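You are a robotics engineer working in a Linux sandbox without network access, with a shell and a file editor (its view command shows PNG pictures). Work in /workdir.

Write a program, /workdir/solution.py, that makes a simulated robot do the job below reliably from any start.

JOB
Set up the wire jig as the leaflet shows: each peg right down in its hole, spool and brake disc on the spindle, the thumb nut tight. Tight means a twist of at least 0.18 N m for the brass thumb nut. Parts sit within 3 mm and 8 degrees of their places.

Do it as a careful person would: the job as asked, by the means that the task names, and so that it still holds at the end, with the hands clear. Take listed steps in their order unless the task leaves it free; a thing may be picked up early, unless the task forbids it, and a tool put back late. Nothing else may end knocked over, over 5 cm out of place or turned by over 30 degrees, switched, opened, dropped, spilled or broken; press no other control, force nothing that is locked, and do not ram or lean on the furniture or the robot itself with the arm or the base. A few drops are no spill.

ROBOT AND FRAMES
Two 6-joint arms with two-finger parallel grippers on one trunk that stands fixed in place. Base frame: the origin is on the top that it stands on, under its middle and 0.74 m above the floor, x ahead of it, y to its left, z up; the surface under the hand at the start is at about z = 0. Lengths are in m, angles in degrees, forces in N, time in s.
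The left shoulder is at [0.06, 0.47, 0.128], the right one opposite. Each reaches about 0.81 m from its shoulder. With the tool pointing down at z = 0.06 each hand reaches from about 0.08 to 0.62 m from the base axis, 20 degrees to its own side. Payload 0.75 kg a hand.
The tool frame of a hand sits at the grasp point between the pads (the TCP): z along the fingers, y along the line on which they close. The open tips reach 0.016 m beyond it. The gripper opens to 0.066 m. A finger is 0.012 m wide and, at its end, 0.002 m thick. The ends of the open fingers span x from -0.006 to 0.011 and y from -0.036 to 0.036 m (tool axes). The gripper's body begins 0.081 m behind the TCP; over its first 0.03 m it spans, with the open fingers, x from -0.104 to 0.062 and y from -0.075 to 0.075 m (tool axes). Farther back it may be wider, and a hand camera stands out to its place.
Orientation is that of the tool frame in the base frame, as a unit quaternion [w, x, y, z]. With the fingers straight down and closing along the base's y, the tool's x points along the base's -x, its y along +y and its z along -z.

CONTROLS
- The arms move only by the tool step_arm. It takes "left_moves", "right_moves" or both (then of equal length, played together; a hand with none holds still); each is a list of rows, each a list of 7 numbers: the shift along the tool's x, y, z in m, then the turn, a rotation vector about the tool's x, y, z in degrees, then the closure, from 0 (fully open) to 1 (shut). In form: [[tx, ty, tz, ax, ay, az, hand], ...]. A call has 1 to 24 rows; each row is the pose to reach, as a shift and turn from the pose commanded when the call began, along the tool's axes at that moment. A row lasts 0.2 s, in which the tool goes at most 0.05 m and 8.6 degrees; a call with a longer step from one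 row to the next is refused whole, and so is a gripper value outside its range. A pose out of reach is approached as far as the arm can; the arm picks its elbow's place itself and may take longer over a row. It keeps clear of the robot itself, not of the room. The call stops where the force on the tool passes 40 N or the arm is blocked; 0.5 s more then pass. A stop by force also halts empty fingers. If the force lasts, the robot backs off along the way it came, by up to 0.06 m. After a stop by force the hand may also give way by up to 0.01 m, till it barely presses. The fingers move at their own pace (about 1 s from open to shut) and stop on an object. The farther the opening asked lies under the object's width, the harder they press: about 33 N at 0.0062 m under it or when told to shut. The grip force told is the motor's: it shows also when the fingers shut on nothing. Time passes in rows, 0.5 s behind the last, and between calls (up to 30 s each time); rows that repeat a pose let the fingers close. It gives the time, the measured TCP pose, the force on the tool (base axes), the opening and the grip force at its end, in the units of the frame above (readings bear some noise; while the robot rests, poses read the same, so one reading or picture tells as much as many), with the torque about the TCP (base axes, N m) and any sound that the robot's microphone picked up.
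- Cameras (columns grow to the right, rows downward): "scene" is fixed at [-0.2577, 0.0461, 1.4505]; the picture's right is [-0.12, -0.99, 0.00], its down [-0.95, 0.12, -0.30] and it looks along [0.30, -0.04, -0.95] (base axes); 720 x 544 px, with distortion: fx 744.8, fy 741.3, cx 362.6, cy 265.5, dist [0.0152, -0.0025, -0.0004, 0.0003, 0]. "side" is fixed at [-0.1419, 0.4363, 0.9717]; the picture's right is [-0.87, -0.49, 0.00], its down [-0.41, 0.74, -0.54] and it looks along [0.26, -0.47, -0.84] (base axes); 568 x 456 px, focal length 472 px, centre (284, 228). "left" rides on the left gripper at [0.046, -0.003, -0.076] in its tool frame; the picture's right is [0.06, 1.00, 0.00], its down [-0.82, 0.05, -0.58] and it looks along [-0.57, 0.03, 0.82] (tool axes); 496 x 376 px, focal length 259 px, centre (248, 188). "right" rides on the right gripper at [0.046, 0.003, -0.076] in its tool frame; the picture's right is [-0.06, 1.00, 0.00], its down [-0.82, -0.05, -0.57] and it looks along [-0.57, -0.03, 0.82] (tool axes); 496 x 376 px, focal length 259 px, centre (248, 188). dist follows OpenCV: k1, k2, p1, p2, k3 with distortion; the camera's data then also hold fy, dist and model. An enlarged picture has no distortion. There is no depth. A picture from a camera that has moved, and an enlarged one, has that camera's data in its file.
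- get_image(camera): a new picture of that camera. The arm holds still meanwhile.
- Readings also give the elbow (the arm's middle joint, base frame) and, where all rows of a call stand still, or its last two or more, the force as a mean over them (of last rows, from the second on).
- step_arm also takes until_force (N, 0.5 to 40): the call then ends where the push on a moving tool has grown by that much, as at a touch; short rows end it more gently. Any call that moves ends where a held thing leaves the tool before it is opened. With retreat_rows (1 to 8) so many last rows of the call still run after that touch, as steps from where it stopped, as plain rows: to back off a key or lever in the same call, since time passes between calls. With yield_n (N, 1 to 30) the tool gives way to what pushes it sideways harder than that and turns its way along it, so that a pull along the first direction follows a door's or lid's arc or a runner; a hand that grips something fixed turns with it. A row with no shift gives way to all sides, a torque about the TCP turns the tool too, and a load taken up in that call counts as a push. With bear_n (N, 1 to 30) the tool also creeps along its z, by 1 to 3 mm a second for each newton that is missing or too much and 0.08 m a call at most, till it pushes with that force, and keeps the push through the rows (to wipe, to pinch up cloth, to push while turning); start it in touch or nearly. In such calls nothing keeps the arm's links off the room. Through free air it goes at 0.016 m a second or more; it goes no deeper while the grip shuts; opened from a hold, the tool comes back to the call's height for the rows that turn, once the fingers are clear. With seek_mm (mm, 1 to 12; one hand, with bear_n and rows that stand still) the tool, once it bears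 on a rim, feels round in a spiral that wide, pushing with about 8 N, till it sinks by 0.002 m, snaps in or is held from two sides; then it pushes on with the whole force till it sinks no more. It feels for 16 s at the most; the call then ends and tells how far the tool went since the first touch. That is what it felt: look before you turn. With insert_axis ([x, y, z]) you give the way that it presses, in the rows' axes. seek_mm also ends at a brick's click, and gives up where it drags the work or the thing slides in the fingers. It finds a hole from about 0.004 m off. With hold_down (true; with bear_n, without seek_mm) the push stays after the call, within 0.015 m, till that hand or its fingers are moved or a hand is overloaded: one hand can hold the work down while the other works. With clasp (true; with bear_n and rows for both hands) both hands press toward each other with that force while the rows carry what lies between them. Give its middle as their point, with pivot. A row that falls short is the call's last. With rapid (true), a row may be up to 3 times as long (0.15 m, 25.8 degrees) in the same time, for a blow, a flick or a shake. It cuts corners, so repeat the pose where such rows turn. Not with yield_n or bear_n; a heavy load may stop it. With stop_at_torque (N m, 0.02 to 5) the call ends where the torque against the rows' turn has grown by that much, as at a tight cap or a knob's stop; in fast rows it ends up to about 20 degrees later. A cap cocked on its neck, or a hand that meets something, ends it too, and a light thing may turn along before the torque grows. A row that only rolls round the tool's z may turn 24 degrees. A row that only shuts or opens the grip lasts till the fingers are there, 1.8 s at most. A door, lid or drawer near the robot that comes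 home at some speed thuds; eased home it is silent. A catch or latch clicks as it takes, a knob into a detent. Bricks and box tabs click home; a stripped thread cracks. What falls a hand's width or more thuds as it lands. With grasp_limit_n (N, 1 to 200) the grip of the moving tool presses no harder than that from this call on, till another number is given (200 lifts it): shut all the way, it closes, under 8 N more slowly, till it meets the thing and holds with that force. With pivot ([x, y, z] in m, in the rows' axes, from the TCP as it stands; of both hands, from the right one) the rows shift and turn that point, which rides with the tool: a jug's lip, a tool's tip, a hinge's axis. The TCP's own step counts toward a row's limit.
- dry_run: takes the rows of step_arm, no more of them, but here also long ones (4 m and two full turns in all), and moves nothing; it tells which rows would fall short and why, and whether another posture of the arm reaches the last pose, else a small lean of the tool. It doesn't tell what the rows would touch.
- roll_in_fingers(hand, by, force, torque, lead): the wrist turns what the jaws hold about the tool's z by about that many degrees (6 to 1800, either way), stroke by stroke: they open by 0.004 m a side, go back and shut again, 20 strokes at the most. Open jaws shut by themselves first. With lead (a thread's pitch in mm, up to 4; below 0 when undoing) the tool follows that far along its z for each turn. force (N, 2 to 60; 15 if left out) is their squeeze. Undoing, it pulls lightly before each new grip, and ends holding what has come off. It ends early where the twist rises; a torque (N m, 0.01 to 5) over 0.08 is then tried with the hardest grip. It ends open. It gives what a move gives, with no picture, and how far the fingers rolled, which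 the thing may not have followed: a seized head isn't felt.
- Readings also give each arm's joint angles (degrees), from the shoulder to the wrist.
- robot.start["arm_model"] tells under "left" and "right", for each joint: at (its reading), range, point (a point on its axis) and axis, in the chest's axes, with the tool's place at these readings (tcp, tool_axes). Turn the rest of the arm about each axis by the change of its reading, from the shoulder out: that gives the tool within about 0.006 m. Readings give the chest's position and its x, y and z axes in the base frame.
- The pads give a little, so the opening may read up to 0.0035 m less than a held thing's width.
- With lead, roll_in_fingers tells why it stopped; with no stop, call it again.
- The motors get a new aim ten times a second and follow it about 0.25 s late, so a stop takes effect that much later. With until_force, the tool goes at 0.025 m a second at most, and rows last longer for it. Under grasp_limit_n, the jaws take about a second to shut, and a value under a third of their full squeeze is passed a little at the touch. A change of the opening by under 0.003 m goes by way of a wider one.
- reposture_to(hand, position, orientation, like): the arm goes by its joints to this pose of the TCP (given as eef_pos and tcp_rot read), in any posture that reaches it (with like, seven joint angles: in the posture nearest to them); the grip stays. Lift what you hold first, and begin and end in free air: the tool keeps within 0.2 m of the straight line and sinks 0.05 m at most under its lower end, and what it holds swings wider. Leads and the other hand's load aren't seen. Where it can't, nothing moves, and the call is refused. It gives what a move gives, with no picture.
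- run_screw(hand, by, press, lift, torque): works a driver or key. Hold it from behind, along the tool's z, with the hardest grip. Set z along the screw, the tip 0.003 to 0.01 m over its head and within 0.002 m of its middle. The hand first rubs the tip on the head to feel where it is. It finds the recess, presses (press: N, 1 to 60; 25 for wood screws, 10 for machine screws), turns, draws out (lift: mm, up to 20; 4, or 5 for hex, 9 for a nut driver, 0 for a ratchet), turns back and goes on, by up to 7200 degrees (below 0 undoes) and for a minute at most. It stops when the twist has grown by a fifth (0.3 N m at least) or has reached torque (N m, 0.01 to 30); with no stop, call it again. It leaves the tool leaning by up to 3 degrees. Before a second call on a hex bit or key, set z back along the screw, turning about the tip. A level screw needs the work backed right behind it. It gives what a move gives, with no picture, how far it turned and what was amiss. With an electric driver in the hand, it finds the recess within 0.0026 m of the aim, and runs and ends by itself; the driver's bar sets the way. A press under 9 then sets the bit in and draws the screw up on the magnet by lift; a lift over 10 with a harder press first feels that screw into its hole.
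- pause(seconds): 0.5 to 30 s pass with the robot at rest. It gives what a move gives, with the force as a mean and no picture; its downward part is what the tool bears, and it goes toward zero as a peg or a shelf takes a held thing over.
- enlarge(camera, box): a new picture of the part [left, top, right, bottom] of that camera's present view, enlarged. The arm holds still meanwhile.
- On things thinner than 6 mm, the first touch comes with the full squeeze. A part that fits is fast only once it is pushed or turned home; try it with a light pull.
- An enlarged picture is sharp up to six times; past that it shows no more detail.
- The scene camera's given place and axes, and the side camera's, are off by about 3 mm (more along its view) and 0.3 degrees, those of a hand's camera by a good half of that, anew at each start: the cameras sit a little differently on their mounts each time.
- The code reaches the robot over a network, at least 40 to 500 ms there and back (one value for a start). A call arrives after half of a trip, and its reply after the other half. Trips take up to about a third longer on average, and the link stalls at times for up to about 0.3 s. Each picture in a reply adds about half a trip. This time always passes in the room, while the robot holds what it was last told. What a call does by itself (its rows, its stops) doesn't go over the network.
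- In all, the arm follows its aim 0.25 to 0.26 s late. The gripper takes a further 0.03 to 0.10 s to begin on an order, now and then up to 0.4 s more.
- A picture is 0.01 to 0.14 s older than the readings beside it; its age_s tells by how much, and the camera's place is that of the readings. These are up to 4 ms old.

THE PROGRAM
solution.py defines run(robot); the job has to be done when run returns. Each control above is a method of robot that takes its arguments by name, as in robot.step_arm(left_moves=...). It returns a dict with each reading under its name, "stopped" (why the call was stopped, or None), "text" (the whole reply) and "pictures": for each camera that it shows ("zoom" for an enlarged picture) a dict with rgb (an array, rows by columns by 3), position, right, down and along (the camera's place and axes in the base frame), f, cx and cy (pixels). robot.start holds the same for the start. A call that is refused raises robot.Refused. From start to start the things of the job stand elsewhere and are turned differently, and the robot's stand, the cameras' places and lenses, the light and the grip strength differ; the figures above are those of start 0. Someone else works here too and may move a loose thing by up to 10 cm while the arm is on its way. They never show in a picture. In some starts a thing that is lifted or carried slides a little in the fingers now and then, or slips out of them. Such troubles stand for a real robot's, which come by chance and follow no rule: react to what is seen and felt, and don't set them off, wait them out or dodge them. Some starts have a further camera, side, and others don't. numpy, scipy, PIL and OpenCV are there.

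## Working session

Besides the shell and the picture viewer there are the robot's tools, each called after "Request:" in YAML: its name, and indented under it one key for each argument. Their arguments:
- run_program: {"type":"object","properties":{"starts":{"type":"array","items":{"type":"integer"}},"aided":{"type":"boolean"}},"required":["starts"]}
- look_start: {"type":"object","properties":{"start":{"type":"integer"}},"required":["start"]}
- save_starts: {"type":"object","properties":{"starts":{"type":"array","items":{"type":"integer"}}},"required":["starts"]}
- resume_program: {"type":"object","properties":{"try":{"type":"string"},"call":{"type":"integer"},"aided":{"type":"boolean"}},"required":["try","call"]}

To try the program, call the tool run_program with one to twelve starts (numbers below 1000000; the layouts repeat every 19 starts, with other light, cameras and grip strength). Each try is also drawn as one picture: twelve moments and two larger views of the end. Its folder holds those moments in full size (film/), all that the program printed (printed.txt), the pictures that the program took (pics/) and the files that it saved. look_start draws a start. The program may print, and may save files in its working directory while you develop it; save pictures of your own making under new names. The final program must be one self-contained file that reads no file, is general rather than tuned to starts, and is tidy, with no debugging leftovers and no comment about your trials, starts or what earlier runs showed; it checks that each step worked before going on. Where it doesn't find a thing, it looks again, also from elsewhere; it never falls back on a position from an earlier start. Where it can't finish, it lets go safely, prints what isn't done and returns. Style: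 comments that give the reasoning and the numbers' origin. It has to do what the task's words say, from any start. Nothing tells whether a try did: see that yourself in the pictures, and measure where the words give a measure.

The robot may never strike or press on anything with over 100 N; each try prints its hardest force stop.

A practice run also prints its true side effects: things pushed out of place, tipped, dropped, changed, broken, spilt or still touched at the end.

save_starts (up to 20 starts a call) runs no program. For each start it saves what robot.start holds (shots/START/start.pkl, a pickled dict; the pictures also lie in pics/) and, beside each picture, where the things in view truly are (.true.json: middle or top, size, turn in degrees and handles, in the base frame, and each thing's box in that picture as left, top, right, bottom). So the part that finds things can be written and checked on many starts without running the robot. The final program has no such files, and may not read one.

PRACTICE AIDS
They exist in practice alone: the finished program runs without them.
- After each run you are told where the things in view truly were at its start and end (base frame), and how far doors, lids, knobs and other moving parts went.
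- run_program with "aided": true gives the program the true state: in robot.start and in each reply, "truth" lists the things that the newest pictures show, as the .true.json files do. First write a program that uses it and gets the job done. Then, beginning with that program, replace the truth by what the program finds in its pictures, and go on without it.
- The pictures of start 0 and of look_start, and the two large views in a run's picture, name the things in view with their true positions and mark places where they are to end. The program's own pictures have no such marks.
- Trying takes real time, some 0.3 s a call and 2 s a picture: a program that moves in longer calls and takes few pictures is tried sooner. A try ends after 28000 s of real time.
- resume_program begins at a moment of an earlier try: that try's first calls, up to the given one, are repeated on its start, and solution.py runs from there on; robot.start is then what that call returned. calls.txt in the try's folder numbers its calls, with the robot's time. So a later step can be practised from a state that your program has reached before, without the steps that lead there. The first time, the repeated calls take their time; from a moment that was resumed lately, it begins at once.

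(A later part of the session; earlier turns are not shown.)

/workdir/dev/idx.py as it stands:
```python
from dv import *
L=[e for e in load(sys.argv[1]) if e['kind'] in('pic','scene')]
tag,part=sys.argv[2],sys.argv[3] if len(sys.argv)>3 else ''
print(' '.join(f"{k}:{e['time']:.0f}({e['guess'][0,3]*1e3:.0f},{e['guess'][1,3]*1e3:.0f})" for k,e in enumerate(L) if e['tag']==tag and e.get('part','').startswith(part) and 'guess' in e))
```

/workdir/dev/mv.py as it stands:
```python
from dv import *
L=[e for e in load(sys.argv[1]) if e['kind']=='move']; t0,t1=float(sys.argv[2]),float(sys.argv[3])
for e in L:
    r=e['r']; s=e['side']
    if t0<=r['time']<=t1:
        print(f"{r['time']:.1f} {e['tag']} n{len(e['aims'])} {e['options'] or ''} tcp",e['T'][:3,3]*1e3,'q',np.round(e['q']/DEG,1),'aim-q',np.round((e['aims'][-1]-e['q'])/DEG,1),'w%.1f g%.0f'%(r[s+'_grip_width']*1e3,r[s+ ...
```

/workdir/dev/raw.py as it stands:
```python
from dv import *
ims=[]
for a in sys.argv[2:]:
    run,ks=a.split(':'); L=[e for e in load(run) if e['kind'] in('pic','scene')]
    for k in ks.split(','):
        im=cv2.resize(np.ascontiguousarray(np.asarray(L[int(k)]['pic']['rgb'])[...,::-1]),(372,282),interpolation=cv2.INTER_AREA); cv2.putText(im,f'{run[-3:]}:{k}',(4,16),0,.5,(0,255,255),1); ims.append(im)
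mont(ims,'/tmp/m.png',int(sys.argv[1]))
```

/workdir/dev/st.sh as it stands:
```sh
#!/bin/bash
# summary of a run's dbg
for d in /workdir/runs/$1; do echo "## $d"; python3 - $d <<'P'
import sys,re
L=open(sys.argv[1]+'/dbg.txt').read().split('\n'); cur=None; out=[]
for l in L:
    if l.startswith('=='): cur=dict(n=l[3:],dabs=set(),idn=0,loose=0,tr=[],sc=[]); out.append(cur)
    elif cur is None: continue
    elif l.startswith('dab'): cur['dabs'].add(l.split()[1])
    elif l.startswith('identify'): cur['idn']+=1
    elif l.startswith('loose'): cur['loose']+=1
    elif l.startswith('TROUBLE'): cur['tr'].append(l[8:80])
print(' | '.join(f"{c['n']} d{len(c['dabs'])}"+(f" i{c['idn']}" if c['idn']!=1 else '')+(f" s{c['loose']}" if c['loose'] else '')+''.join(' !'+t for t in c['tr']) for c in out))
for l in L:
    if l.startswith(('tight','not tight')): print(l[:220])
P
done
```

View /tmp/m.png

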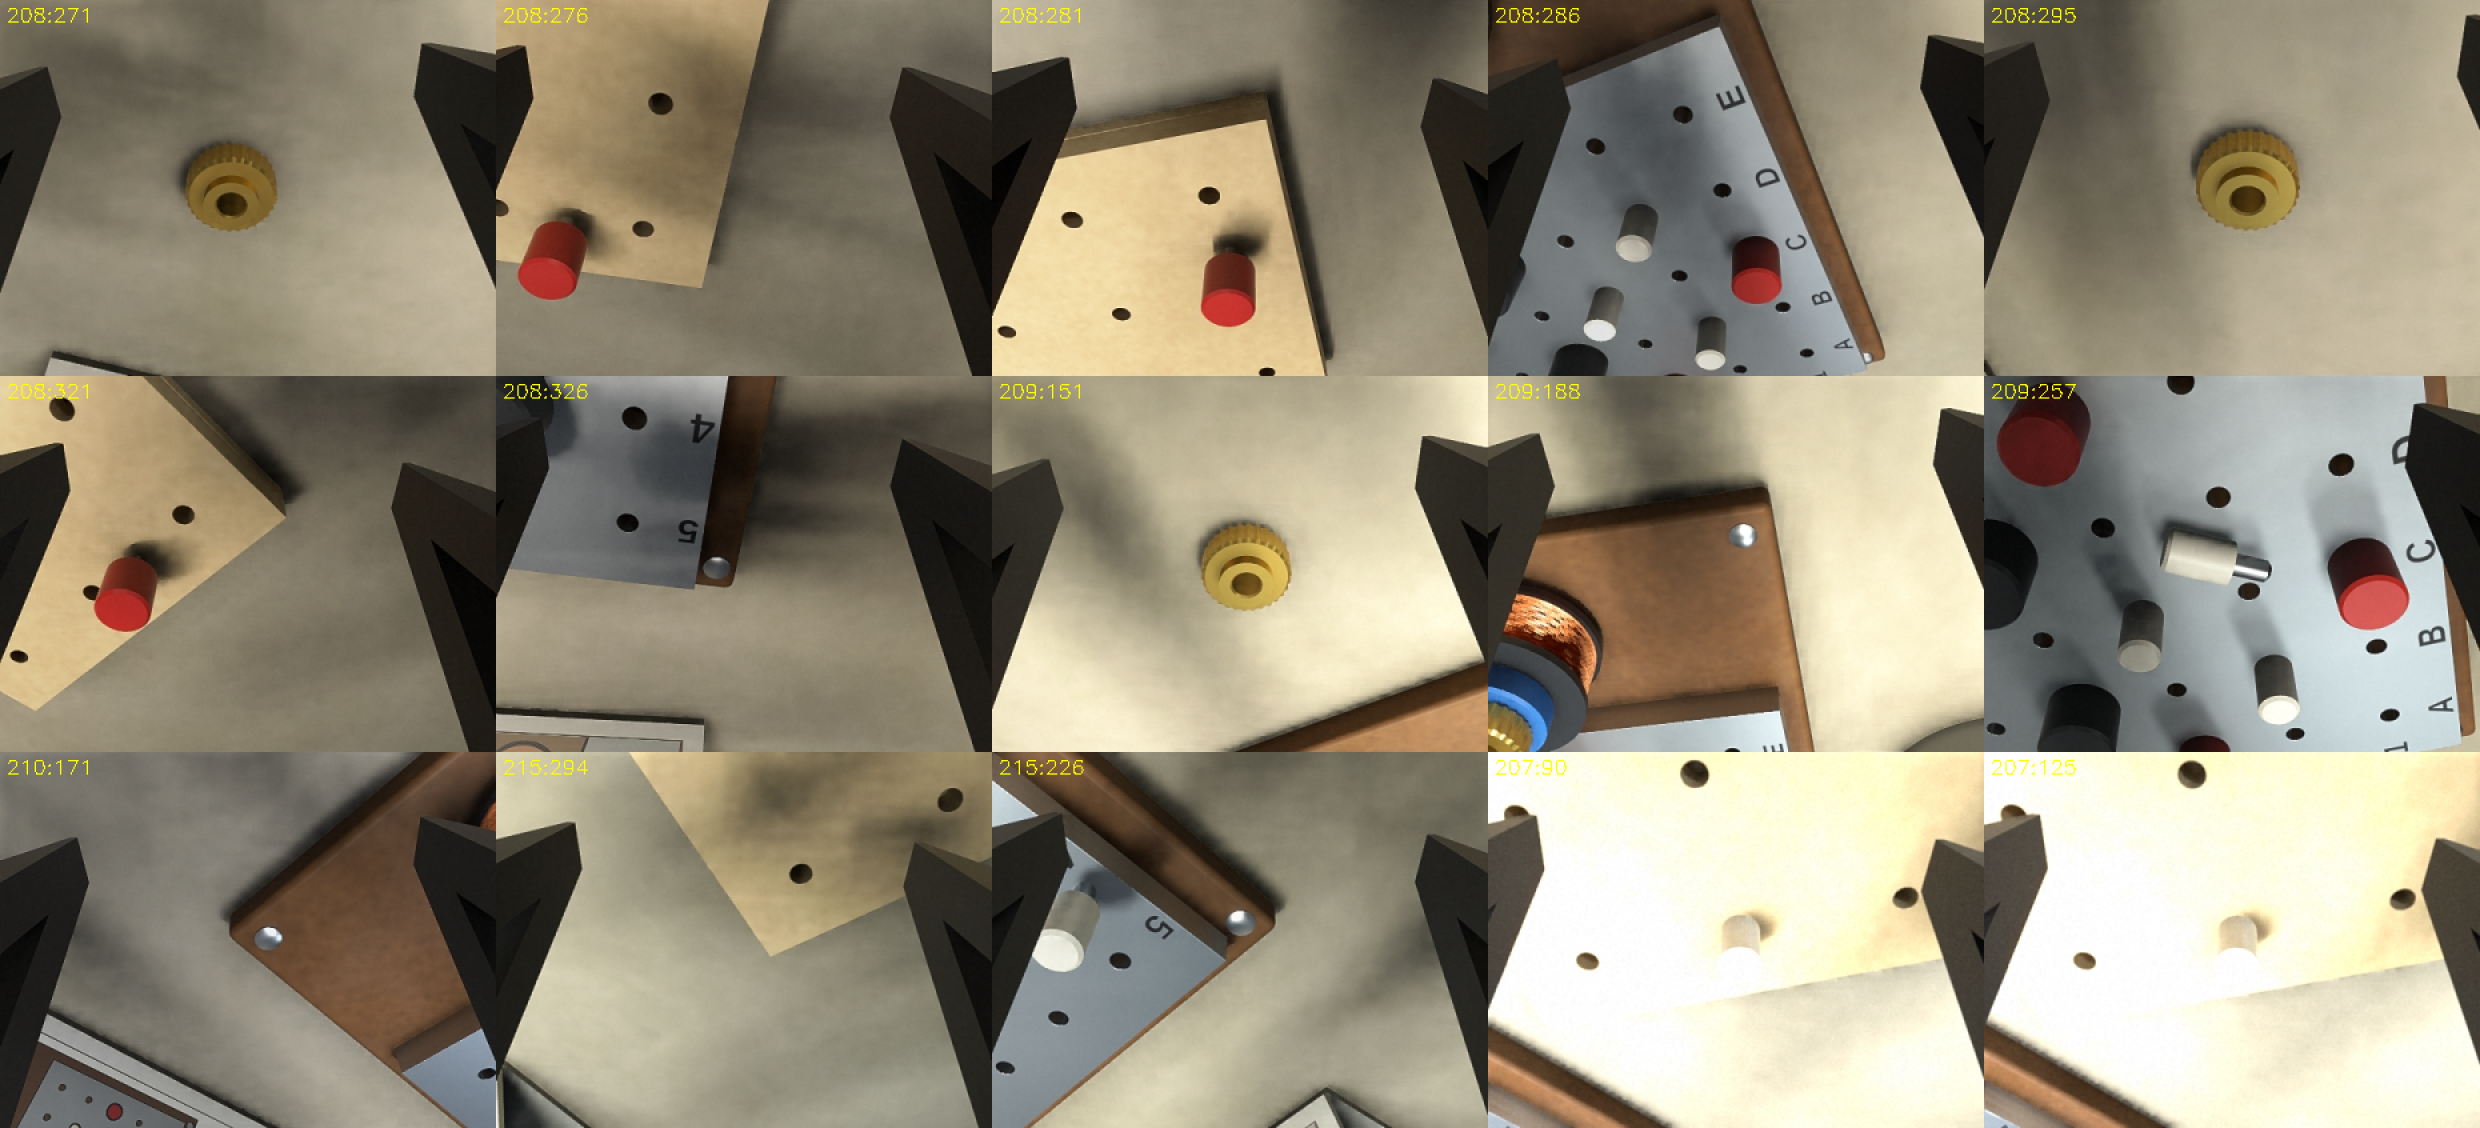

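Request:
run_program:
  starts: [208,209,210,214,215,216]

```text
start 208: the program ran to its end; ended at 882 s after 694 calls; force stops 0; side effects: none; picture: runs/025_start208/film.png
truly, at the start (base frame, m): large black peg middle [0.256, 0.295, 0.025], turned -74.0 degrees; large black peg middle [0.332, 0.213, 0.025], turned -74.0 degrees; medium red peg middle [0.222, 0.233, 0.025], turned -74.0 degrees; medium red peg middle [0.304, 0.309, 0.025], turned -74.0 degrees; medium red peg middle [0.284, 0.199, 0.025], turned -74.0 degrees; small white peg middle [0.208, 0.281, 0.025], turned -74.0 degrees; small white peg middle [0.318, 0.261, 0.025], turned -74.0 degrees; small white peg middle [0.236, 0.185, 0.025], turned -74.0 degrees; small white peg middle [0.27, 0.247, 0.025], turned -74.0 degrees; jig wire spool middle [0.238, -0.257, 0.013], turned 119.0 degrees; brake disc middle [0.319, -0.3, 0.005], turned 139.0 degrees; brass thumb nut middle [0.401, -0.385, 0.007], turned 77.0 degrees; brass wire spool middle [0.58, -0.545, 0.013], turned -90.0 degrees; copper wire spool middle [0.61, -0.465, 0.013], turned -90.0 degrees; peg block middle [0.27, 0.247, 0.011], turned -74.0 degrees; leaflet middle [0.562, -0.118, 0.133], turned -87.0 degrees
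truly, at the end (base frame, m): large black peg middle [0.307, 0.017, 0.03], turned -88.0 degrees; large black peg middle [0.307, -0.047, 0.03], turned -89.0 degrees; medium red peg middle [0.211, -0.015, 0.03], turned -89.0 degrees; medium red peg middle [0.275, -0.079, 0.03], turned -111.0 degrees; medium red peg middle [0.275, 0.049, 0.03], turned -88.0 degrees; small white peg middle [0.275, -0.015, 0.03], turned -74.0 degrees; small white peg middle [0.243, 0.017, 0.03], turned -104.0 degrees; small white peg middle [0.339, -0.015, 0.03], turned 74.0 degrees; small white peg middle [0.243, -0.047, 0.03], turned -102.0 degrees; jig wire spool middle [0.275, -0.143, 0.031], turned 135.0 degrees; brake disc middle [0.275, -0.143, 0.049], turned 161.0 degrees; brass thumb nut middle [0.275, -0.143, 0.061], turned 106.0 degrees; peg block middle [0.271, 0.248, 0.011], turned -74.0 degrees; brass wire spool middle [0.58, -0.545, 0.013], turned -90.0 degrees; copper wire spool middle [0.61, -0.465, 0.013], turned -90.0 degrees
Trouble: dropped (test).
Trouble: dropped (test).
Trouble: the white peg can't be reached as it lies.
Trouble: dropped (test).
All parts are seen in their places, and the thumb nut is tight.

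start 209: the program ran to its end; ended at 1341 s after 865 calls; force stops 0; side effects: none; picture: runs/025_start209/film.png
truly, at the start (base frame, m): large black peg middle [0.145, 0.293, 0.025], turned -115.0 degrees; large black peg middle [0.149, 0.181, 0.025], turned -115.0 degrees; medium red peg middle [0.078, 0.268, 0.025], turned -115.0 degrees; medium red peg middle [0.19, 0.272, 0.025], turned -115.0 degrees; medium red peg middle [0.103, 0.202, 0.025], turned -115.0 degrees; small white peg middle [0.099, 0.314, 0.025], turned -115.0 degrees; small white peg middle [0.169, 0.227, 0.025], turned -115.0 degrees; small white peg middle [0.058, 0.223, 0.025], turned -115.0 degrees; small white peg middle [0.124, 0.248, 0.025], turned -115.0 degrees; jig wire spool middle [0.017, -0.218, 0.013], turned -88.0 degrees; brake disc middle [0.195, -0.263, 0.005], turned 74.0 degrees; brass thumb nut middle [0.122, -0.251, 0.007], turned 94.0 degrees; brass wire spool middle [0.48, -0.545, 0.013], turned -90.0 degrees; copper wire spool middle [0.51, -0.465, 0.013], turned -90.0 degrees; peg block middle [0.124, 0.248, 0.011], turned -115.0 degrees
truly, at the end (base frame, m): large black peg middle [0.207, -0.047, 0.03], turned -129.0 degrees; large black peg middle [0.207, 0.017, 0.03], turned -114.0 degrees; medium red peg middle [0.175, 0.049, 0.03], turned -106.0 degrees; medium red peg middle [0.111, -0.015, 0.03], turned -145.0 degrees; medium red peg middle [0.175, -0.079, 0.03], turned -115.0 degrees; small white peg middle [0.175, -0.015, 0.03], turned -115.0 degrees; small white peg middle [0.239, -0.015, 0.03], turned -130.0 degrees; small white peg middle [0.143, 0.017, 0.03], turned -101.0 degrees; small white peg middle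 [0.176, -0.295, 0.006], turned -90.0 degrees; jig wire spool middle [0.175, -0.143, 0.031], turned -119.0 degrees; brake disc middle [0.175, -0.143, 0.049], turned 89.0 degrees; brass thumb nut middle [0.146, -0.197, 0.014], turned 0.0 degrees; peg block middle [0.124, 0.248, 0.011], turned -115.0 degrees; brass wire spool middle [0.48, -0.545, 0.013], turned -90.0 degrees; copper wire spool middle [0.51, -0.465, 0.013], turned -90.0 degrees
Trouble: dropped (test).
Trouble: dropped (test).
Trouble: dropped (test).
Trouble: no thumb nut is to be found.
Trouble: no thumb nut is to be found.
Trouble: no thumb nut is to be found.
Trouble: the white peg is no longer where it was.
Trouble: the fingers don't get round the white peg.
Trouble: the fingers don't get round the white peg.
Trouble: the fingers don't get round the white peg.
Not done: white peg, thumb nut

start 210: the program ran to its end; ended at 964 s after 617 calls; force stops 0; side effects: none; picture: runs/025_start210/film.png
truly, at the start (base frame, m): large black peg middle [0.134, 0.288, 0.025], turned -69.0 degrees; large black peg middle [0.217, 0.213, 0.025], turned -69.0 degrees; medium red peg middle [0.105, 0.223, 0.025], turned -69.0 degrees; medium red peg middle [0.18, 0.306, 0.025], turned -69.0 degrees; medium red peg middle [0.17, 0.194, 0.025], turned -69.0 degrees; small white peg middle [0.087, 0.269, 0.025], turned -69.0 degrees; small white peg middle [0.198, 0.259, 0.025], turned -69.0 degrees; small white peg middle [0.123, 0.176, 0.025], turned -69.0 degrees; small white peg middle [0.152, 0.241, 0.025], turned -69.0 degrees; jig wire spool middle [0.061, -0.322, 0.013], turned 29.0 degrees; brake disc middle [0.253, -0.23, 0.005], turned 168.0 degrees; brass thumb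 nut middle [0.326, -0.271, 0.007], turned 61.0 degrees; brass wire spool middle [0.53, -0.545, 0.013], turned -90.0 degrees; copper wire spool middle [0.56, -0.465, 0.013], turned -90.0 degrees; peg block middle [0.152, 0.241, 0.011], turned -69.0 degrees
truly, at the end (base frame, m): large black peg middle [0.257, -0.047, 0.03], turned -68.0 degrees; large black peg middle [0.257, 0.017, 0.03], turned -69.0 degrees; medium red peg middle [0.161, -0.015, 0.03], turned -69.0 degrees; medium red peg middle [0.225, 0.049, 0.03], turned -84.0 degrees; medium red peg middle [0.167, 0.153, 0.015], turned 100.0 degrees; small white peg middle [0.193, 0.017, 0.03], turned -54.0 degrees; small white peg middle [0.225, -0.015, 0.03], turned -83.0 degrees; small white peg middle [0.193, -0.047, 0.03], turned -68.0 degrees; small white peg middle [0.289, -0.015, 0.03], turned -54.0 degrees; jig wire spool middle [0.225, -0.143, 0.031], turned -10.0 degrees; brake disc middle [0.225, -0.143, 0.049], turned -177.0 degrees; brass thumb nut middle [0.225, -0.143, 0.061], turned 73.0 degrees; peg block middle [0.153, 0.239, 0.011], turned -69.0 degrees; brass wire spool middle [0.53, -0.545, 0.013], turned -90.0 degrees; copper wire spool middle [0.56, -0.465, 0.013], turned -90.0 degrees
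Trouble: dropped (test).
Trouble: the red peg can't be reached as it lies.
Trouble: the red peg can't be reached as it lies.
Trouble: the red peg can't be reached as it lies.
Trouble: the red peg can't be reached as it lies.
Trouble: dropped (test).
Not done: red peg

start 214: the program ran to its end; ended at 1088 s after 661 calls; force stops 0; side effects: none; picture: runs/025_start214/film.png
truly, at the start (base frame, m): large black peg middle [0.241, 0.23, 0.025], turned -91.0 degrees; large black peg middle [0.29, 0.129, 0.025], turned -91.0 degrees; medium red peg middle [0.19, 0.18, 0.025], turned -91.0 degrees; medium red peg middle [0.291, 0.229, 0.025], turned -91.0 degrees; medium red peg middle [0.24, 0.13, 0.025], turned -91.0 degrees; small white peg middle [0.191, 0.23, 0.025], turned -91.0 degrees; small white peg middle [0.29, 0.179, 0.025], turned -91.0 degrees; small white peg middle [0.19, 0.13, 0.025], turned -91.0 degrees; small white peg middle [0.24, 0.18, 0.025], turned -91.0 degrees; jig wire spool middle [0.134, -0.2, 0.013], turned -9.0 degrees; brake disc middle [0.319, -0.256, 0.005], turned -96.0 degrees; brass thumb nut middle [0.468, -0.422, 0.007], turned 8.0 degrees; leaflet middle [0.564, 0.03, 0.133], turned -97.0 degrees; peg block middle [0.24, 0.18, 0.011], turned -91.0 degrees
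truly, at the end (base frame, m): large black peg middle [0.357, -0.047, 0.03], turned -106.0 degrees; large black peg middle [0.357, 0.017, 0.03], turned -91.0 degrees; medium red peg middle [0.261, -0.015, 0.03], turned -90.0 degrees; medium red peg middle [0.325, 0.049, 0.03], turned -105.0 degrees; medium red peg middle [0.325, -0.079, 0.03], turned -156.0 degrees; small white peg middle [0.325, -0.015, 0.03], turned -89.0 degrees; small white peg middle [0.293, -0.047, 0.03], turned -106.0 degrees; small white peg middle [0.293, 0.017, 0.03], turned -75.0 degrees; small white peg middle [0.389, -0.015, 0.03], turned -91.0 degrees; jig wire spool middle [0.325, -0.143, 0.031], turned -39.0 degrees; brake disc middle [0.325, -0.144, 0.049], turned -91.0 degrees; brass thumb nut middle [0.325, -0.143, 0.061], turned 23.0 degrees; peg block middle [0.24, 0.18, 0.011], turned -91.0 degrees
Trouble: dropped (test).
Trouble: dropped (test).
Trouble: dropped (test).
All parts are seen in their places, and the thumb nut is tight.

start 215: the program ran to its end; ended at 918 s after 685 calls; force stops 0; side effects: none; picture: runs/025_start215/film.png
truly, at the start (base frame, m): large black peg middle [0.308, 0.407, 0.025], turned -87.0 degrees; large black peg middle [0.363, 0.31, 0.025], turned -87.0 degrees; medium red peg middle [0.261, 0.355, 0.025], turned -87.0 degrees; medium red peg middle [0.358, 0.41, 0.025], turned -87.0 degrees; medium red peg middle [0.313, 0.307, 0.025], turned -87.0 degrees; small white peg middle [0.258, 0.405, 0.025], turned -87.0 degrees; small white peg middle [0.361, 0.36, 0.025], turned -87.0 degrees; small white peg middle [0.263, 0.305, 0.025], turned -87.0 degrees; small white peg middle [0.311, 0.357, 0.025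], turned -87.0 degrees; jig wire spool middle [0.172, -0.123, 0.013], turned 13.0 degrees; brake disc middle [0.323, -0.167, 0.005], turned -175.0 degrees; brass thumb nut middle [0.215, -0.211, 0.007], turned -152.0 degrees; brass wire spool middle [0.53, -0.445, 0.013], turned -90.0 degrees; copper wire spool middle [0.56, -0.365, 0.013], turned -90.0 degrees; peg block middle [0.311, 0.357, 0.011], turned -87.0 degrees; leaflet middle [0.506, -0.066, 0.133], turned -86.0 degrees
truly, at the end (base frame, m): large black peg middle [0.257, 0.117, 0.03], turned -132.0 degrees; large black peg middle [0.257, 0.053, 0.03], turned -114.0 degrees; medium red peg middle [0.161, 0.085, 0.03], turned -134.0 degrees; medium red peg middle [0.225, 0.021, 0.03], turned -147.0 degrees; medium red peg middle [0.225, 0.149, 0.03], turned -117.0 degrees; small white peg middle [0.193, 0.053, 0.03], turned -160.0 degrees; small white peg middle [0.289, 0.085, 0.03], turned -132.0 degrees; small white peg middle [0.193, 0.117, 0.03], turned -117.0 degrees; small white peg middle [0.225, 0.085, 0.03], turned 129.0 degrees; jig wire spool middle [0.225, -0.043, 0.031], turned 12.0 degrees; brake disc middle [0.225, -0.043, 0.049], turned 118.0 degrees; brass thumb nut middle [0.225, -0.043, 0.061], turned -158.0 degrees; peg block middle [0.311, 0.356, 0.011], turned -87.0 degrees; brass wire spool middle [0.53, -0.445, 0.013], turned -90.0 degrees; white earring card middle [0.141, -0.793, 0.039], turned -90.0 degrees; copper wire spool middle [0.56, -0.365, 0.013], turned -90.0 degrees
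Trouble: dropped (test).
Trouble: dropped (test).
Trouble: dropped (test).
All parts are seen in their places, and the thumb nut is tight.

start 216: the program ran to its end; ended at 1104 s after 689 calls; force stops 1, the hardest at 56 N; side effects: none; picture: runs/025_start216/film.png
truly, at the start (base frame, m): large black peg middle [0.287, 0.302, 0.025], turned -96.0 degrees; large black peg middle [0.327, 0.198, 0.025], turned -96.0 degrees; medium red peg middle [0.232, 0.257, 0.025], turned -96.0 degrees; medium red peg middle [0.337, 0.297, 0.025], turned -96.0 degrees; medium red peg middle [0.277, 0.202, 0.025], turned -96.0 degrees; small white peg middle [0.237, 0.307, 0.025], turned -96.0 degrees; small white peg middle [0.332, 0.247, 0.025], turned -96.0 degrees; small white peg middle [0.227, 0.207, 0.025], turned -96.0 degrees; small white peg middle [0.282, 0.252, 0.025], turned -96.0 degrees; jig wire spool middle [0.067, -0.308, 0.013], turned -156.0 degrees; brake disc middle [0.35, -0.297, 0.005], turned 87.0 degrees; brass thumb nut middle [0.222, -0.239, 0.007], turned 116.0 degrees; brass wire spool middle [0.48, -0.495, 0.013], turned -90.0 degrees; copper wire spool middle [0.51, -0.415, 0.013], turned -90.0 degrees; peg block middle [0.282, 0.252, 0.011], turned -96.0 degrees
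truly, at the end (base frame, m): large black peg middle [0.207, 0.067, 0.03], turned -141.0 degrees; large black peg middle [0.207, 0.003, 0.03], turned 82.0 degrees; medium red peg middle [0.175, -0.029, 0.03], turned -123.0 degrees; medium red peg middle [0.111, 0.035, 0.03], turned -156.0 degrees; medium red peg middle [0.175, 0.099, 0.03], turned -123.0 degrees; small white peg middle [0.175, 0.035, 0.03], turned -125.0 degrees; small white peg middle [0.143, 0.003, 0.03], turned -125.0 degrees; small white peg middle [0.143, 0.067, 0.03], turned -110.0 degrees; small white peg middle [0.239, 0.035, 0.03], turned -106.0 degrees; jig wire spool middle [0.175, -0.092, 0.031], turned -146.0 degrees; brake disc middle [0.175, -0.093, 0.049], turned 132.0 degrees; brass thumb nut middle [0.175, -0.093, 0.061], turned 111.0 degrees; peg block middle [0.28, 0.252, 0.011], turned -95.0 degrees; brass wire spool middle [0.48, -0.495, 0.013], turned -90.0 degrees; copper wire spool middle [0.51, -0.415, 0.013], turned -90.0 degrees
Trouble: dropped (test).
Trouble: dropped (test).
Trouble: the right arm was stopped: stopped in row 4 (right hand): the force on the tool passed its limit at 56 N (the readings are from after the stop); the commanded pose is now the measured one.
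Trouble: dropped (test).
All parts are seen in their places, and the thumb nut is tight.
```

```bash
cd /workdir/dev; ./st.sh '025_*' | cut -c1-1200; grep -n -B14 -A3 "56 N" ../runs/025_start216/dbg.txt | cut -c1-200
```

```text
## /workdir/runs/025_start208
black peg 0 13.00 d3 | black peg 0 85.50 d2 | red peg 0 118.30 d1 | red peg 0 148.90 d0 !dropped (test) | red peg 1 172.00 d1 s1 | red peg 0 223.20 d2 | white peg 0 260.80 d0 !dropped (test) | white peg 1 283.60 d2 s1 | white peg 0 339.00 d1 | white peg 0 369.10 d4 | white peg 0 406.60 d0 !the white peg can't be reached as it lies | white peg 1 418.40 d1 i2 s1 | spool 0 511.60 d1 | brake disc 0 571.10 d0 !dropped (test) | brake disc 1 594.60 d1 s1 | thumb nut 0 645.30 d1
not tight 0 0.26 26.50 0.36
not tight 1 0.26 26.70 0.35
tight 2 0.24 12.41 26.50 -0.11
## /workdir/runs/025_start209
black peg 0 67.60 d2 | black peg 0 117.10 d1 | red peg 0 155.60 d0 !dropped (test) | red peg 1 185.70 d1 s1 | red peg 0 251.10 d1 | red peg 0 287.30 d1 | white peg 0 326.40 d6 | white peg 0 385.10 d0 !dropped (test) | white peg 1 414.50 d3 s1 | white peg 0 488.30 d1 | white peg 0 533.10 d2 | spool 0 602.70 d1 | brake disc 0 642.50 d1 | thumb nut 0 679.50 d0 !dropped (test) | thumb nut 1 711.00 d0 s6 !no thumb nut is to be found | thumb nut 2 800.60 d0 i0 s6 !no thumb nut is to be found | thumb nut 3 888.60 d0 i0 s6 !no thumb nut is to be found | white peg 0 1016.30 d0 i2 s2 !the white peg is no longer where it was | white peg 1 1123.70 d0 s1 !the fingers don't get round the white peg | white peg 2 1185.10 d0 s1 !the fingers don't get round the white peg | white peg 3 1250.70 d0 s1 !the fingers don't get round the white peg
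## /workdir/runs/025_start210
black peg 0 13.10 d3 | black peg 0 100.30 d1 | red peg 0 141.80 d0 !dropped (test) | red peg 1 172.20 d2 s1 | red peg 0 238.90 d1 | red peg 0 275.30 d0 !the red peg can't be reached as it lies | red peg 1 279.90 d0 !the red peg can't be reached as it lies | red peg 2 323.80 d0 !the red peg can't be reached as it lies | red peg 3 355.60 d0 !the red peg can't be reached as it lies | white peg 0 387.70 d1 | white peg 0 422.60 d1 | white peg 0 459.30 d1 | white peg 0 497.40 d4 | spool 0 546.60 d0 !dropped (test) | spool 1 614.90 d1 s1 | brake disc 0 684.90 d1 | thumb nut 0 721.20 d2
tight 0 0.26 3.54 26.20 -0.18
## /workdir/runs/025_start214
black peg 0 16.10 d2 | black peg 0 109.30 d1 | red peg 0 151.80 d1 | red peg 0 193.60 d0 !dropped (test) | red peg 1 225.20 d1 s1 | red peg 0 296.80 d0 !dropped (test) | red peg 1 328.90 d5 i2 s1 | white peg 0 492.90 d1 | white peg 0 539.40 d1 | white peg 0 580.40 d3 | white peg 0 635.60 d1 | spool 0 677.50 d1 | brake disc 0 724.70 d0 !dropped (test) | brake disc 1 755.10 d1 s1 | thumb nut 0 828.30 d1
tight 0 0.26 12.38 26.20 -0.13
## /workdir/runs/025_start215
black peg 0 13.60 d0 !dropped (test) | black peg 1 78.10 d2 s1 | black peg 0 136.70 d2 | red peg 0 171.70 d1 | red peg 0 206.20 d1 | red peg 0 236.90 d1 | white peg 0 271.00 d2 | white peg 0 307.60 d0 !dropped (test) | white peg 1 335.40 d2 s1 | white peg 0 394.20 d1 i2 | white peg 0 476.10 d1 | spool 0 510.30 d1 | brake disc 0 573.90 d0 !dropped (test) | brake disc 1 599.70 d1 s1 | thumb nut 0 655.00 d1
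not tight 0 0.26 26.40 0.37
not tight 1 0.26 26.40 0.24
tight 2 0.24 10.40 26.40 -0.05
## /workdir/runs/025_start216
black peg 0 13.20 d0 !dropped (test) | black peg 1 85.00 d1 s1 | black peg 0 151.90 d1 i2 s1 | red peg 0 268.70 d1 | red peg 0 308.30 d2 | red peg 0 347.30 d1 | white peg 0 384.70 d1 | white peg 0 421.90 d0 !dropped (test) | white peg 1 449.30 d3 s1 | white peg 0 525.00 d2 | white peg 0 565.70 d1 | spool 0 609.30 d0 !the right arm was stopped: stopped in row 4 (right hand): the force on t | spool 1 674.20 d0 i2 s1 !dropped (test) | spool 2 752.30 d1 s1 | brake disc 0 823.00 d1 | thumb nut 0 863.10 d1
tight 0 0.26 0.85 26.40 -0.04
263-hold 0.80 [-0.12  0.04  0.21] -39.21 10.60
264-sight 4 [ 0.06 -0.15  0.18] [ 0.06 -0.14  0.11]
265-seated white peg 0.89 [-0.06 -0.13  0.25] 0.86 [-0.17 -0.23  1.18] True 609.30
266-== spool 0 609.30
267-sight 13 [10.89 -6.47 -1.55] [-0.09  0.03 -0.  ]
268-sight 12 [-2.42  2.2   1.25] [-0.04  0.    0.17]
269-sight 8 [-0.26 -2.95 -1.72] [ 0.18 -0.03 -0.54]
270-sight 7 [ 0.81 -0.3   1.03] [0.32 0.08 0.38]
271-sight 15 [-0.53 -0.57 -1.19] [-0.17 -0.11 -0.3 ]
272-errors right [ 0.31  0.75  0.91 -1.32  0.82  7.41] [ 7.98 -3.18  0.57]
273-identify spool [0.56 0.56] [-0.82 -1.35  0.  ] 1.00 -0.00
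274-plan left spool 9.00 None
275-plan right spool 0.04 -0.00
276-refit 0.59 [0.03 0.07 0.  ]
277:TROUBLE the right arm was stopped: stopped in row 4 (right hand): the force on the tool passed its limit at 56 N (the readings are from after the stop); the commanded pose is now the measured one
278-== spool 1 674.20
279-sight 3 [0.82 0.75 1.43] [0.25 0.18 0.34]
280-seated spool 0.01 [-0.46 -0.21 -0.75] 0.01 [-0.42  0.25  8.83] False 677.70
```

```bash
cd /workdir/dev; sed -n 278,300p ../runs/025_start216/dbg.txt | cut -c1-200;  python3 mv.py 025_start216 655 676 | cut -c1-250; python3 idx.py 025_start216 pick spool;  python3 idx.py 025_start216 locate spool; grep -n "^loose" ../runs/025_start209/dbg.txt | tail -22 | cut -c1-200; python3 idx.py 025_start209 locate ''; python3 idx.py 025_start209 pick white; python3 idx.py 025_start210 locate red
```

```text
== spool 1 674.20
sight 3 [0.82 0.75 1.43] [0.25 0.18 0.34]
seated spool 0.01 [-0.46 -0.21 -0.75] 0.01 [-0.42  0.25  8.83] False 677.70
sight 4 [0.44 0.27 0.69] [ 0.14 -0.04  0.42]
seated spool 0.00 [-0.15 -0.03  0.1 ] 0.02 [-0.2  -0.11  6.35] True 683.70
identify spool [0.   0.   0.   0.05 0.02 0.   0.   0.05 0.04 0.  ] [  6.63 -13.95  15.  ] 0.00 28.00
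block 0.93 [283.52 245.79  21.  ]
block 0.52 [160.11 -61.99  21.  ]
block 0.50 [166.37  18.91  21.  ]
block 0.31 [ 200.59 -130.83   21.  ]
loose spo0.78(120,-328,1) bra0.74(353,-302,1) thu0.68(226,-243,1)
identify spool [0.65 0.65] [ 0.54 -1.04  0.  ] 1.00 -0.00
plan left spool 9.00 None
plan right spool 0.05 -0.00
refit 0.75 [-0.07 -0.08  0.  ]
at grasp [-0.38  0.22 -0.33]
DROP spool [180.09 -93.88 122.02]
TROUBLE dropped (test)
== spool 2 752.30
sight 6 [ 0.41 -0.1   0.02] [ 0.52 -0.14  0.05]
seated spool 0.02 [-0.01 -0.09 -0.18] 0.02 [0.03 0.09 9.72] True 755.80
sight 4 [ 0.17 -0.21  0.14] [ 0.13 -0.19  0.15]
seated spool 0.02 [-0.2  -0.17 -0.24] 0.02 [0.02 0.04 6.93] True 761.90
657.6 locate n19  tcp [ 124.85 -319.13   76.53] q [  69.6  -31.8  148.4    1.1   60.4 -113.1] aim-q [-0.4 -0.6  0.3  0.   0.2 -0.7] w65.9 g0 F [-0.7, 6.0, 0.9] tz -0.09 
664.0 pick n18  tcp [  71.05 -311.89   76.4 ] q [ 88.3 -31.7 148.4   1.6  61.3  -9.2] aim-q [ 0.7 -0.2 -0.6 -0.1  0.3  1.1] w65.9 g0 F [1.9, -0.5, -3.4] tz 0.09 
667.1 pick n2  tcp [  70.52 -312.29   49.51] q [ 89.  -27.6 151.9   1.1  53.9  -8. ] aim-q [ 0.   0.   0.4  0.1 -0.4 -0.1] w65.9 g0 F [2.0, 0.9, 3.6] tz 0.03 
668.8 pick n4  tcp [  71.03 -311.28   40.6 ] q [ 88.7 -26.1 152.9   1.1  50.9  -7.4] aim-q [-0.3  2.7  1.8  0.4 -4.2 -1.4] w65.5 g0 F [-1.2, -2.8, 5.1] tz -0.03 stopped in row 4 (right hand): the force on the tool passed 
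670.0 pick n2  tcp [  70.44 -311.3    43.14] q [ 88.7 -26.9 152.9   1.4  51.3  -8.4] aim-q [ 0.1  0.2  0.  -0.3 -0.5  1. ] w65.9 g0 F [-0.5, 2.5, -0.7] tz -0.05 
671.3 pick n2  tcp [  70.44 -311.4    43.14] q [ 88.7 -26.9 152.9   1.4  51.3  -8.4] aim-q [ 0.1  0.2 -0.  -0.3 -0.5  1. ] w65.9 g0 F [-0.7, 3.2, -0.4] tz -0.02 
672.8 pick n4  tcp [  70.11 -311.81   62.03] q [ 88.8 -30.8 151.    1.4  56.4  -9.2] aim-q [-0.1 -0.1 -0.5  0.  -0.4  0.8] w65.9 g0 F [-0.6, 0.4, -5.9] tz -0.04 
674.2 pick n3  tcp [  70.35 -313.15   94.45] q [ 88.6 -35.5 146.9   1.5  65.   -9.1] aim-q [-0.1  0.2 -1.  -0.1  0.2  1.1] w65.9 g0 F [1.5, -1.3, -4.0] tz 0.08 
123:665(71,-314) 138:732(120,-329) 152:790(142,-185)
122:659(71,-313) 128:694(71,-314) 137:724(120,-328) 151:787(143,-185)
239:loose thu0.46(90,70,0) spa0.44(518,-466,1)
245:loose spa0.44(518,-466,1)
250:loose spa0.44(518,-466,1)
255:loose spa0.44(518,-466,1)
260:loose spa0.44(518,-466,1)
271:loose spa0.44(518,-466,1)
276:loose spa0.44(518,-466,1)
281:loose spa0.44(518,-466,1)
286:loose spa0.44(518,-466,1)
291:loose spa0.44(518,-466,1)
296:loose spa0.44(518,-466,1)
307:loose spa0.44(518,-466,1)
312:loose spa0.44(518,-466,1)
317:loose spa0.44(518,-466,1)
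322:loose spa0.44(518,-466,1)
327:loose spa0.44(518,-466,1)
332:loose spa0.44(518,-466,1)
365:loose whi0.56(146,-33,0) spa0.44(518,-466,1) whi0.36(150,-203,1)
456:loose whi0.60(177,-298,0) spa0.44(518,-466,1) whi0.37(98,-102,0)
471:loose whi0.59(177,-298,0) spa0.44(518,-466,1)
487:loose whi0.60(177,-298,0) spa0.44(518,-466,1)
503:loose whi0.60(177,-298,0) spa0.44(518,-466,1)
18:81(151,178) 25:123(146,289) 32:162(80,263) 46:219(192,269) 53:256(93,107) 60:292(105,198) 67:333(60,218) 76:390(126,243) 90:450(172,223) 97:495(100,309) 109:568(150,-28) 116:608(22,-223) 123:647(201,-266) 130:684(128,-255) 148:754(97,70) 263:1058(149,-25) 274:1112(186,-298) 288:1164(186,-298) 302:1225(186,-298) 316:1290(186,-298)
68:337(60,218) 77:394(126,243) 91:453(172,223) 98:502(101,310) 110:572(148,-50) 264:1068(149,-25) 275:1118(186,-298) 289:1168(186,-298) 303:1233(186,-298) 317:1299(186,-298)
28:148(169,190) 42:205(105,218) 49:245(180,301) 56:280(161,144) 61:306(166,148) 66:338(166,148) 71:370(166,148)
```

```bash
cd /workdir/dev; sed -n '/== white peg 1 414/,/== spool/p' ../runs/025_start209/dbg.txt | grep -v "^block" | cut -c1-200; python3 idx.py 025_start209 verify white
```

```text
== white peg 1 414.50
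sight 11 [-0.07  0.32 -0.07] [-0.07  0.29 -0.07]
seated white peg 0.02 [ 0.68  0.8  -0.99] 0.00 [0.08 0.01 6.08] True 418.40
sight 12 [ 0.26 -0.15 -0.03] [ 0.13 -0.06 -0.04]
seated white peg 0.00 [0. 0. 0.] 0.00 [-0.15 -0.3   3.52] True 424.00
loose spo0.75(22,-223,1) whi0.71(172,223,1) thu0.70(128,-255,1) bra0.70(201,-266,1) whi0.54(100,309,1) whi0.49(147,-36,0) spa0.44(518,-466,1) whi0.39(98,-102,0)
identify white peg [0.63 0.39 0.5  0.63] [0.01 0.04 0.  ] 1.00 21.00
plan left white peg 0.06 -0.00
plan right white peg 3.56 -40.00
refit 0.67 [-0.05  0.59  0.  ]
at grasp [ 0.23  0.33 -0.56]
sight 4 [0.03 0.01 0.02] [0.03 0.01 0.01]
hold 0.45 [ 0.03  0.06 -1.22] -0.60 10.70
dab 0 [0. 0.] [ 0.87 -2.01  0.72] [0.6, -5.3, 12.8]
dab 1 [0. 0.] [-0.42 -0.61 -0.19] [1.1, -6.9, 12.0]
dab 2 [0.   0.25] [-0.5   0.46 -4.15] [0.3, 0.2, 2.4]
push [ 0.59 -0.55  0.9 ] [1.1, -2.8, 9.2]
hold 0.45 [-3.67 -0.07  1.08] -6.58 10.70
sight 7 [-0.09 -0.21  0.04] [-0.08 -0.2   0.03]
seated white peg 0.69 [0.13 0.37 0.03] 0.64 [0.04 0.7  1.  ] True 488.30
== white peg 0 488.30
identify white peg [0.47 0.29 0.23 0.47 0.2  0.22 0.2  0.13 0.24 0.23 0.09 0.13] [1.1  0.37 0.  ] 1.00 21.00
plan left white peg 0.01 -0.00
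plan right white peg 9.00 None
refit 0.79 [-0.34  0.    0.  ]
at grasp [ 0.45 -0.27  0.19]
sight 4 [ 0.08 -0.02  0.07] [ 0.08 -0.02  0.07]
hold 0.54 [ 0.85  0.07 -1.12] -0.15 10.50
dab 0 [0. 0.] [-0.18 -0.26 -4.07] [1.2, -3.0, 2.1]
push [ 0.2  -0.18  0.73] [-0.1, -0.1, 10.8]
hold 0.47 [ 0.68 -0.04  0.37] 1.78 10.50
sight 8 [-0.07 -0.24  0.11] [-0.07 -0.23  0.1 ]
seated white peg 0.80 [ 0.29  0.19 -0.02] 0.80 [0.17 0.49 1.  ] True 533.10
== white peg 0 533.10
sight 16 [ 7.15 -6.12 -1.09] [ 0.02 -0.    0.  ]
sight 11 [-0.83  0.88 -0.51] [ 0.03  0.02 -0.22]
sight 8 [2.34 3.42 0.85] [-0.09  0.04  0.37]
sight 7 [-0.3  -0.2   0.78] [-0.19 -0.12  0.46]
sight 13 [-0.23 -0.26 -0.27] [-0.08 -0.08 -0.09]
errors right [ 0.86 -0.19 -0.11 -1.14  1.04 -2.15] [10.74 -3.54 -0.68]
identify white peg [0.47 0.31 0.26 0.64 0.16 0.24 0.34 0.17 0.01 0.31 0.52 0.18] [  0.38 -14.     3.  ] 1.00 26.00
plan left white peg 0.06 -0.00
plan right white peg 0.06 -0.00
refit 0.64 [-0.2  -0.38  0.  ]
at grasp [-0.07 -0.68  0.2 ]
sight none
hold 0.51 [ 0.19  0.11 -0.36] 1.02 10.90
dab 0 [0. 0.] [ 0.09  0.14 -0.24] [0.4, -1.7, 10.3]
dab 1 [ 0.   -0.25] [-0.01 -0.57 -4.08] [1.0, 0.3, 3.4]
push [0.23 0.3  1.03] [-1.3, -2.7, 8.5]
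hold 0.50 [-0.3   0.02 -0.09] 0.38 10.90
sight 6 [-0.05 -0.03 -0.83] [ 0.09 -0.02 -0.38]
seated white peg 0.72 [-0.36 -0.39  0.67] 0.73 [-0.39 -0.48  1.  ] True 602.70
== spool 0 602.70
75:385(147,13) 79:418(147,-51) 81:424(147,-51) 96:488(147,-51) 103:533(179,-18) 115:603(243,-18) 244:1003(147,13) 246:1003(147,-51) 248:1011(147,-51) 250:1016(147,-51) 252:1022(147,-51) 254:1028(147,-51) 277:1132(147,-51) 279:1138(147,-51) 291:1194(147,-51) 293:1199(147,-51) 305:1261(147,-51) 307:1267(147,-51) 319:1323(179,-18) 321:1329(179,-18) 323:1329(243,-18)
```

View /workdir/runs/025_start209/film.png

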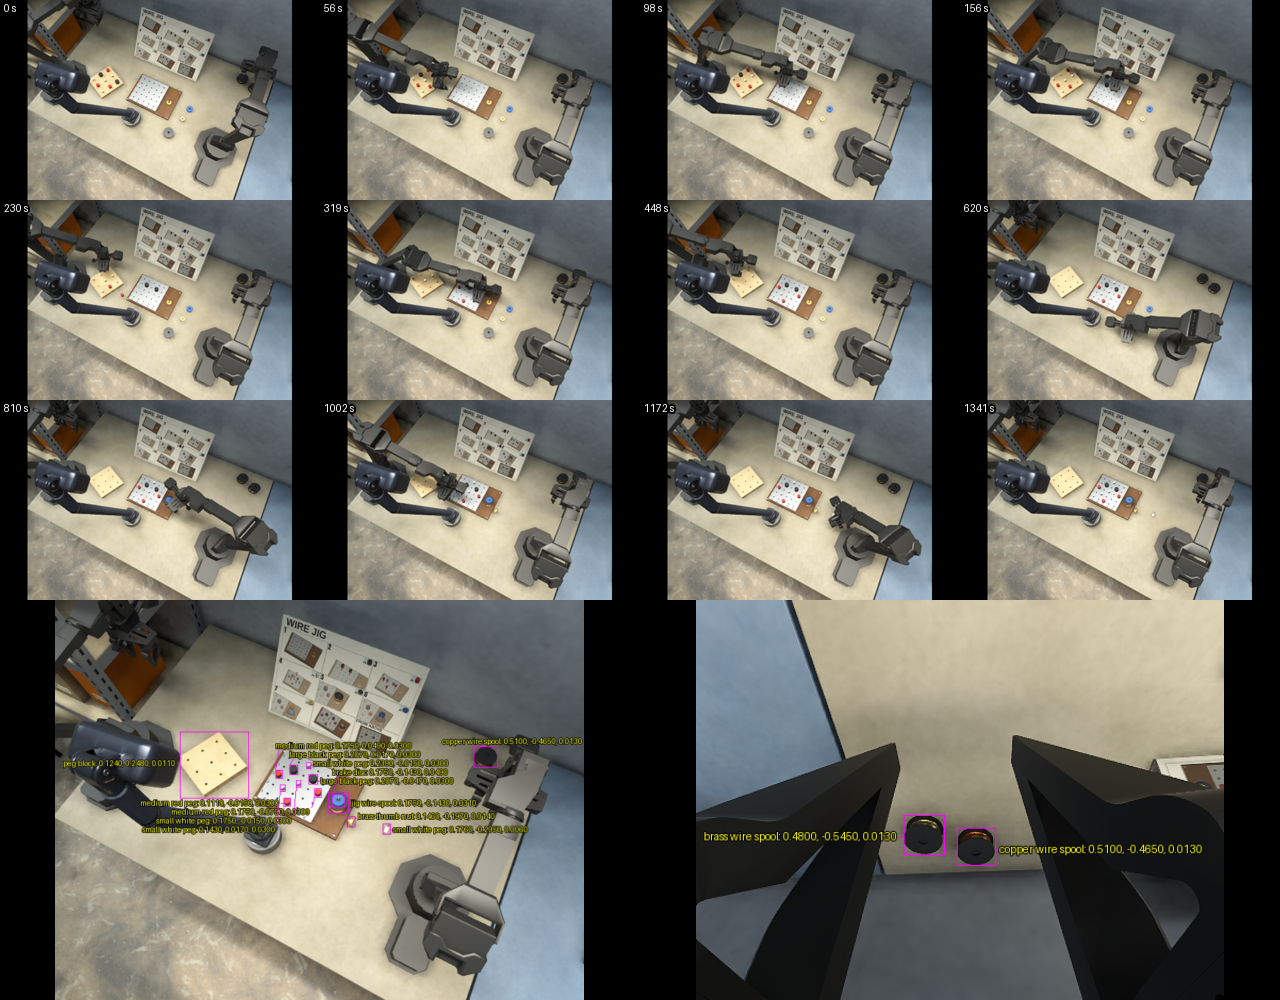

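```bash
cd /workdir/dev; sed -n '/== white peg 0 1016/,/== white peg 3/p' ../runs/025_start209/dbg.txt | grep -v "^block\|^sight\|^plan" | cut -c1-200;  python3 mv.py 025_start209 1164 1183 | cut -c1-230; python3 raw.py 4 025_start209:274,275,289,303 025_start210:56,61,66,71
```

```text
== white peg 0 1016.30
seated white peg 0.00 [ 0.08  0.07 -0.11] 0.06 [-0.69 -0.3   9.06] True 1021.80
seated white peg 0.00 [ 0.04  0.79 -0.61] 0.09 [0.29 0.69 3.74] True 1027.50
loose whi0.56(146,-33,0) spa0.44(518,-466,1) whi0.36(150,-203,1)
identify white peg [0.53 0.09 0.11 0.13 0.08 0.24 0.39 0.05 0.05 0.3  0.55 0.1 ] [ 0.81 -0.49  0.  ] 0.00 32.00
refit 0.63 [0.07 0.17 0.  ]
at grasp [-0.76 -0.25  0.99]
hold 0.50 [-0.24  0.01  2.31] -90.04 10.90
loose whi0.60(177,-298,0) spa0.44(518,-466,1) whi0.37(98,-102,0)
identify white peg [0.53 0.18 0.12 0.37 0.13 0.11 0.21 0.53 0.13 0.13 0.11] [-0.25  0.02  0.  ] 0.00 6.00
refit 0.00 [0. 0. 0.]
TROUBLE the white peg is no longer where it was
== white peg 1 1123.70
seated white peg 0.00 [ 0.43 -0.02  0.13] 0.07 [-0.61 -0.12  3.37] True 1132.50
seated white peg 0.03 [-0.11 -0.15 -0.07] 0.04 [-0.13 -0.14  3.86] True 1138.10
loose whi0.59(177,-298,0) spa0.44(518,-466,1)
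identify white peg [0.52 0.09 0.13 0.35 0.11 0.11 0.18 0.5  0.12 0.04 0.21] [-0.41 -0.01  0.  ] 0.00 6.00
refit 0.38 [ 0.38 -0.04  0.  ]
at grasp [ 32.14  81.72 -24.1 ]
TROUBLE the fingers don't get round the white peg
== white peg 2 1185.10
seated white peg 0.00 [0. 0. 0.] 0.00 [-0.12  0.12  4.1 ] True 1193.60
seated white peg 0.00 [-0.28 -0.19 -0.25] 0.00 [-0.15 -0.2   3.86] True 1199.20
loose whi0.60(177,-298,0) spa0.44(518,-466,1)
identify white peg [0.56 0.13 0.12 0.33 0.09 0.11 0.18 0.54 0.1  0.1  0.18] [-0.24 -0.31  0.  ] 0.00 6.00
refit 0.66 [ 1.17 -0.21  0.  ]
at grasp [ -0.45   5.95 -36.13]
TROUBLE the fingers don't get round the white peg
== white peg 3 1250.70
1167.2 pick n24  tcp [ 150.52 -359.95   43.3 ] q [ 68.9 -25.  153.6 -10.7  59.1  36.7] aim-q [ 38.3  13.4   0.8 -40.4   8.1 106.9] w28.1 g0 F [0.7, -1.3, 1.5] tz 0.06 
1170.3 pick n19  tcp [ 146.57 -368.2    40.76] q [ 66.8 -24.  153.7  -8.8  60.6  30.1] aim-q [ 40.3  19.7   1.3 -45.8   1.2 121.4] w28.1 g0 F [-3.7, -3.6, -1.1] tz -0.05 
1171.5 pick n20  tcp [ 145.9  -375.28   42.6 ] q [ 63.  -22.  152.4  -6.7  63.6  20.4] aim-q [ 44.1  17.9   2.6 -47.9  -1.8 131.2] w28.1 g0 F [-3.0, -3.1, -1.1] tz -0.05 
1172.6 pick n21  tcp [ 146.   -375.08   42.7 ] q [ 63.  -22.  152.3  -6.7  63.6  20.4] aim-q [ 44.1  17.8   2.7 -47.9  -1.8 131.1] w28.1 g0 F [-4.0, -2.7, -1.2] tz -0.04 
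1173.7 pick n21  tcp [ 146.1  -374.98   42.8 ] q [ 63.  -22.  152.3  -6.7  63.7  20.4] aim-q [ 44.1  17.8   2.7 -47.9  -1.9 131.1] w28.1 g0 F [-4.0, -3.1, -0.8] tz -0.03 
1174.7 pick n21  tcp [ 146.19 -374.88   42.8 ] q [ 63.  -22.  152.3  -6.7  63.7  20.4] aim-q [ 44.1  17.8   2.8 -48.   -1.9 131.1] w28.1 g0 F [-2.7, -3.1, -1.2] tz -0.1 
1175.7 pick n22  tcp [ 146.29 -374.88   42.8 ] q [ 62.9 -21.9 152.3  -6.7  63.6  20.4] aim-q [ 44.1  24.3   3.5 -51.3  -5.8 138. ] w28.1 g0 F [-2.7, -3.0, -0.9] tz -0.06 
1176.7 pick n21  tcp [ 146.39 -374.78   42.9 ] q [ 62.9 -21.9 152.2  -6.7  63.7  20.4] aim-q [ 44.1  24.3   3.6 -51.3  -5.8 138.1] w28.1 g0 F [-2.3, -2.7, -0.9] tz -0.05 
1177.7 pick n21  tcp [ 146.49 -374.68   42.9 ] q [ 62.9 -21.9 152.2  -6.7  63.7  20.4] aim-q [ 44.2  24.3   3.6 -51.3  -5.8 138.1] w28.1 g0 F [-4.1, -2.9, -0.8] tz -0.05 
1178.7 pick n21  tcp [ 146.47 -374.58   42.99] q [ 62.8 -22.  152.2  -6.6  63.6  20.2] aim-q [ 44.2  24.4   3.6 -51.4  -5.8 138.2] w28.1 g0 F [-3.4, -3.2, -0.9] tz -0.1 
1179.7 pick n21  tcp [ 146.57 -374.58   43.09] q [ 62.8 -22.  152.2  -6.6  63.7  20.2] aim-q [ 44.3  24.4   3.7 -51.4  -5.9 138.2] w28.1 g0 F [-2.3, -2.6, 0.3] tz -0.02 
1180.7 pick n9  tcp [ 146.57 -374.48   43.09] q [ 62.8 -22.  152.2  -6.6  63.7  20.2] aim-q [-0.  -0.7  0.  -0.  -0.1 -0. ] w28.1 g0 F [-1.9, -1.1, -0.5] tz -0.04 
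1182.1 pick n2  tcp [ 147.14 -374.69   43.  ] q [ 62.4 -21.8 152.1  -6.6  63.7  19.8] aim-q [ 0.4 -0.9  0.1 -0.1 -0.1  0.4] w39.9 g0 F [1.1, -3.7, -0.6] tz 0.08 
```

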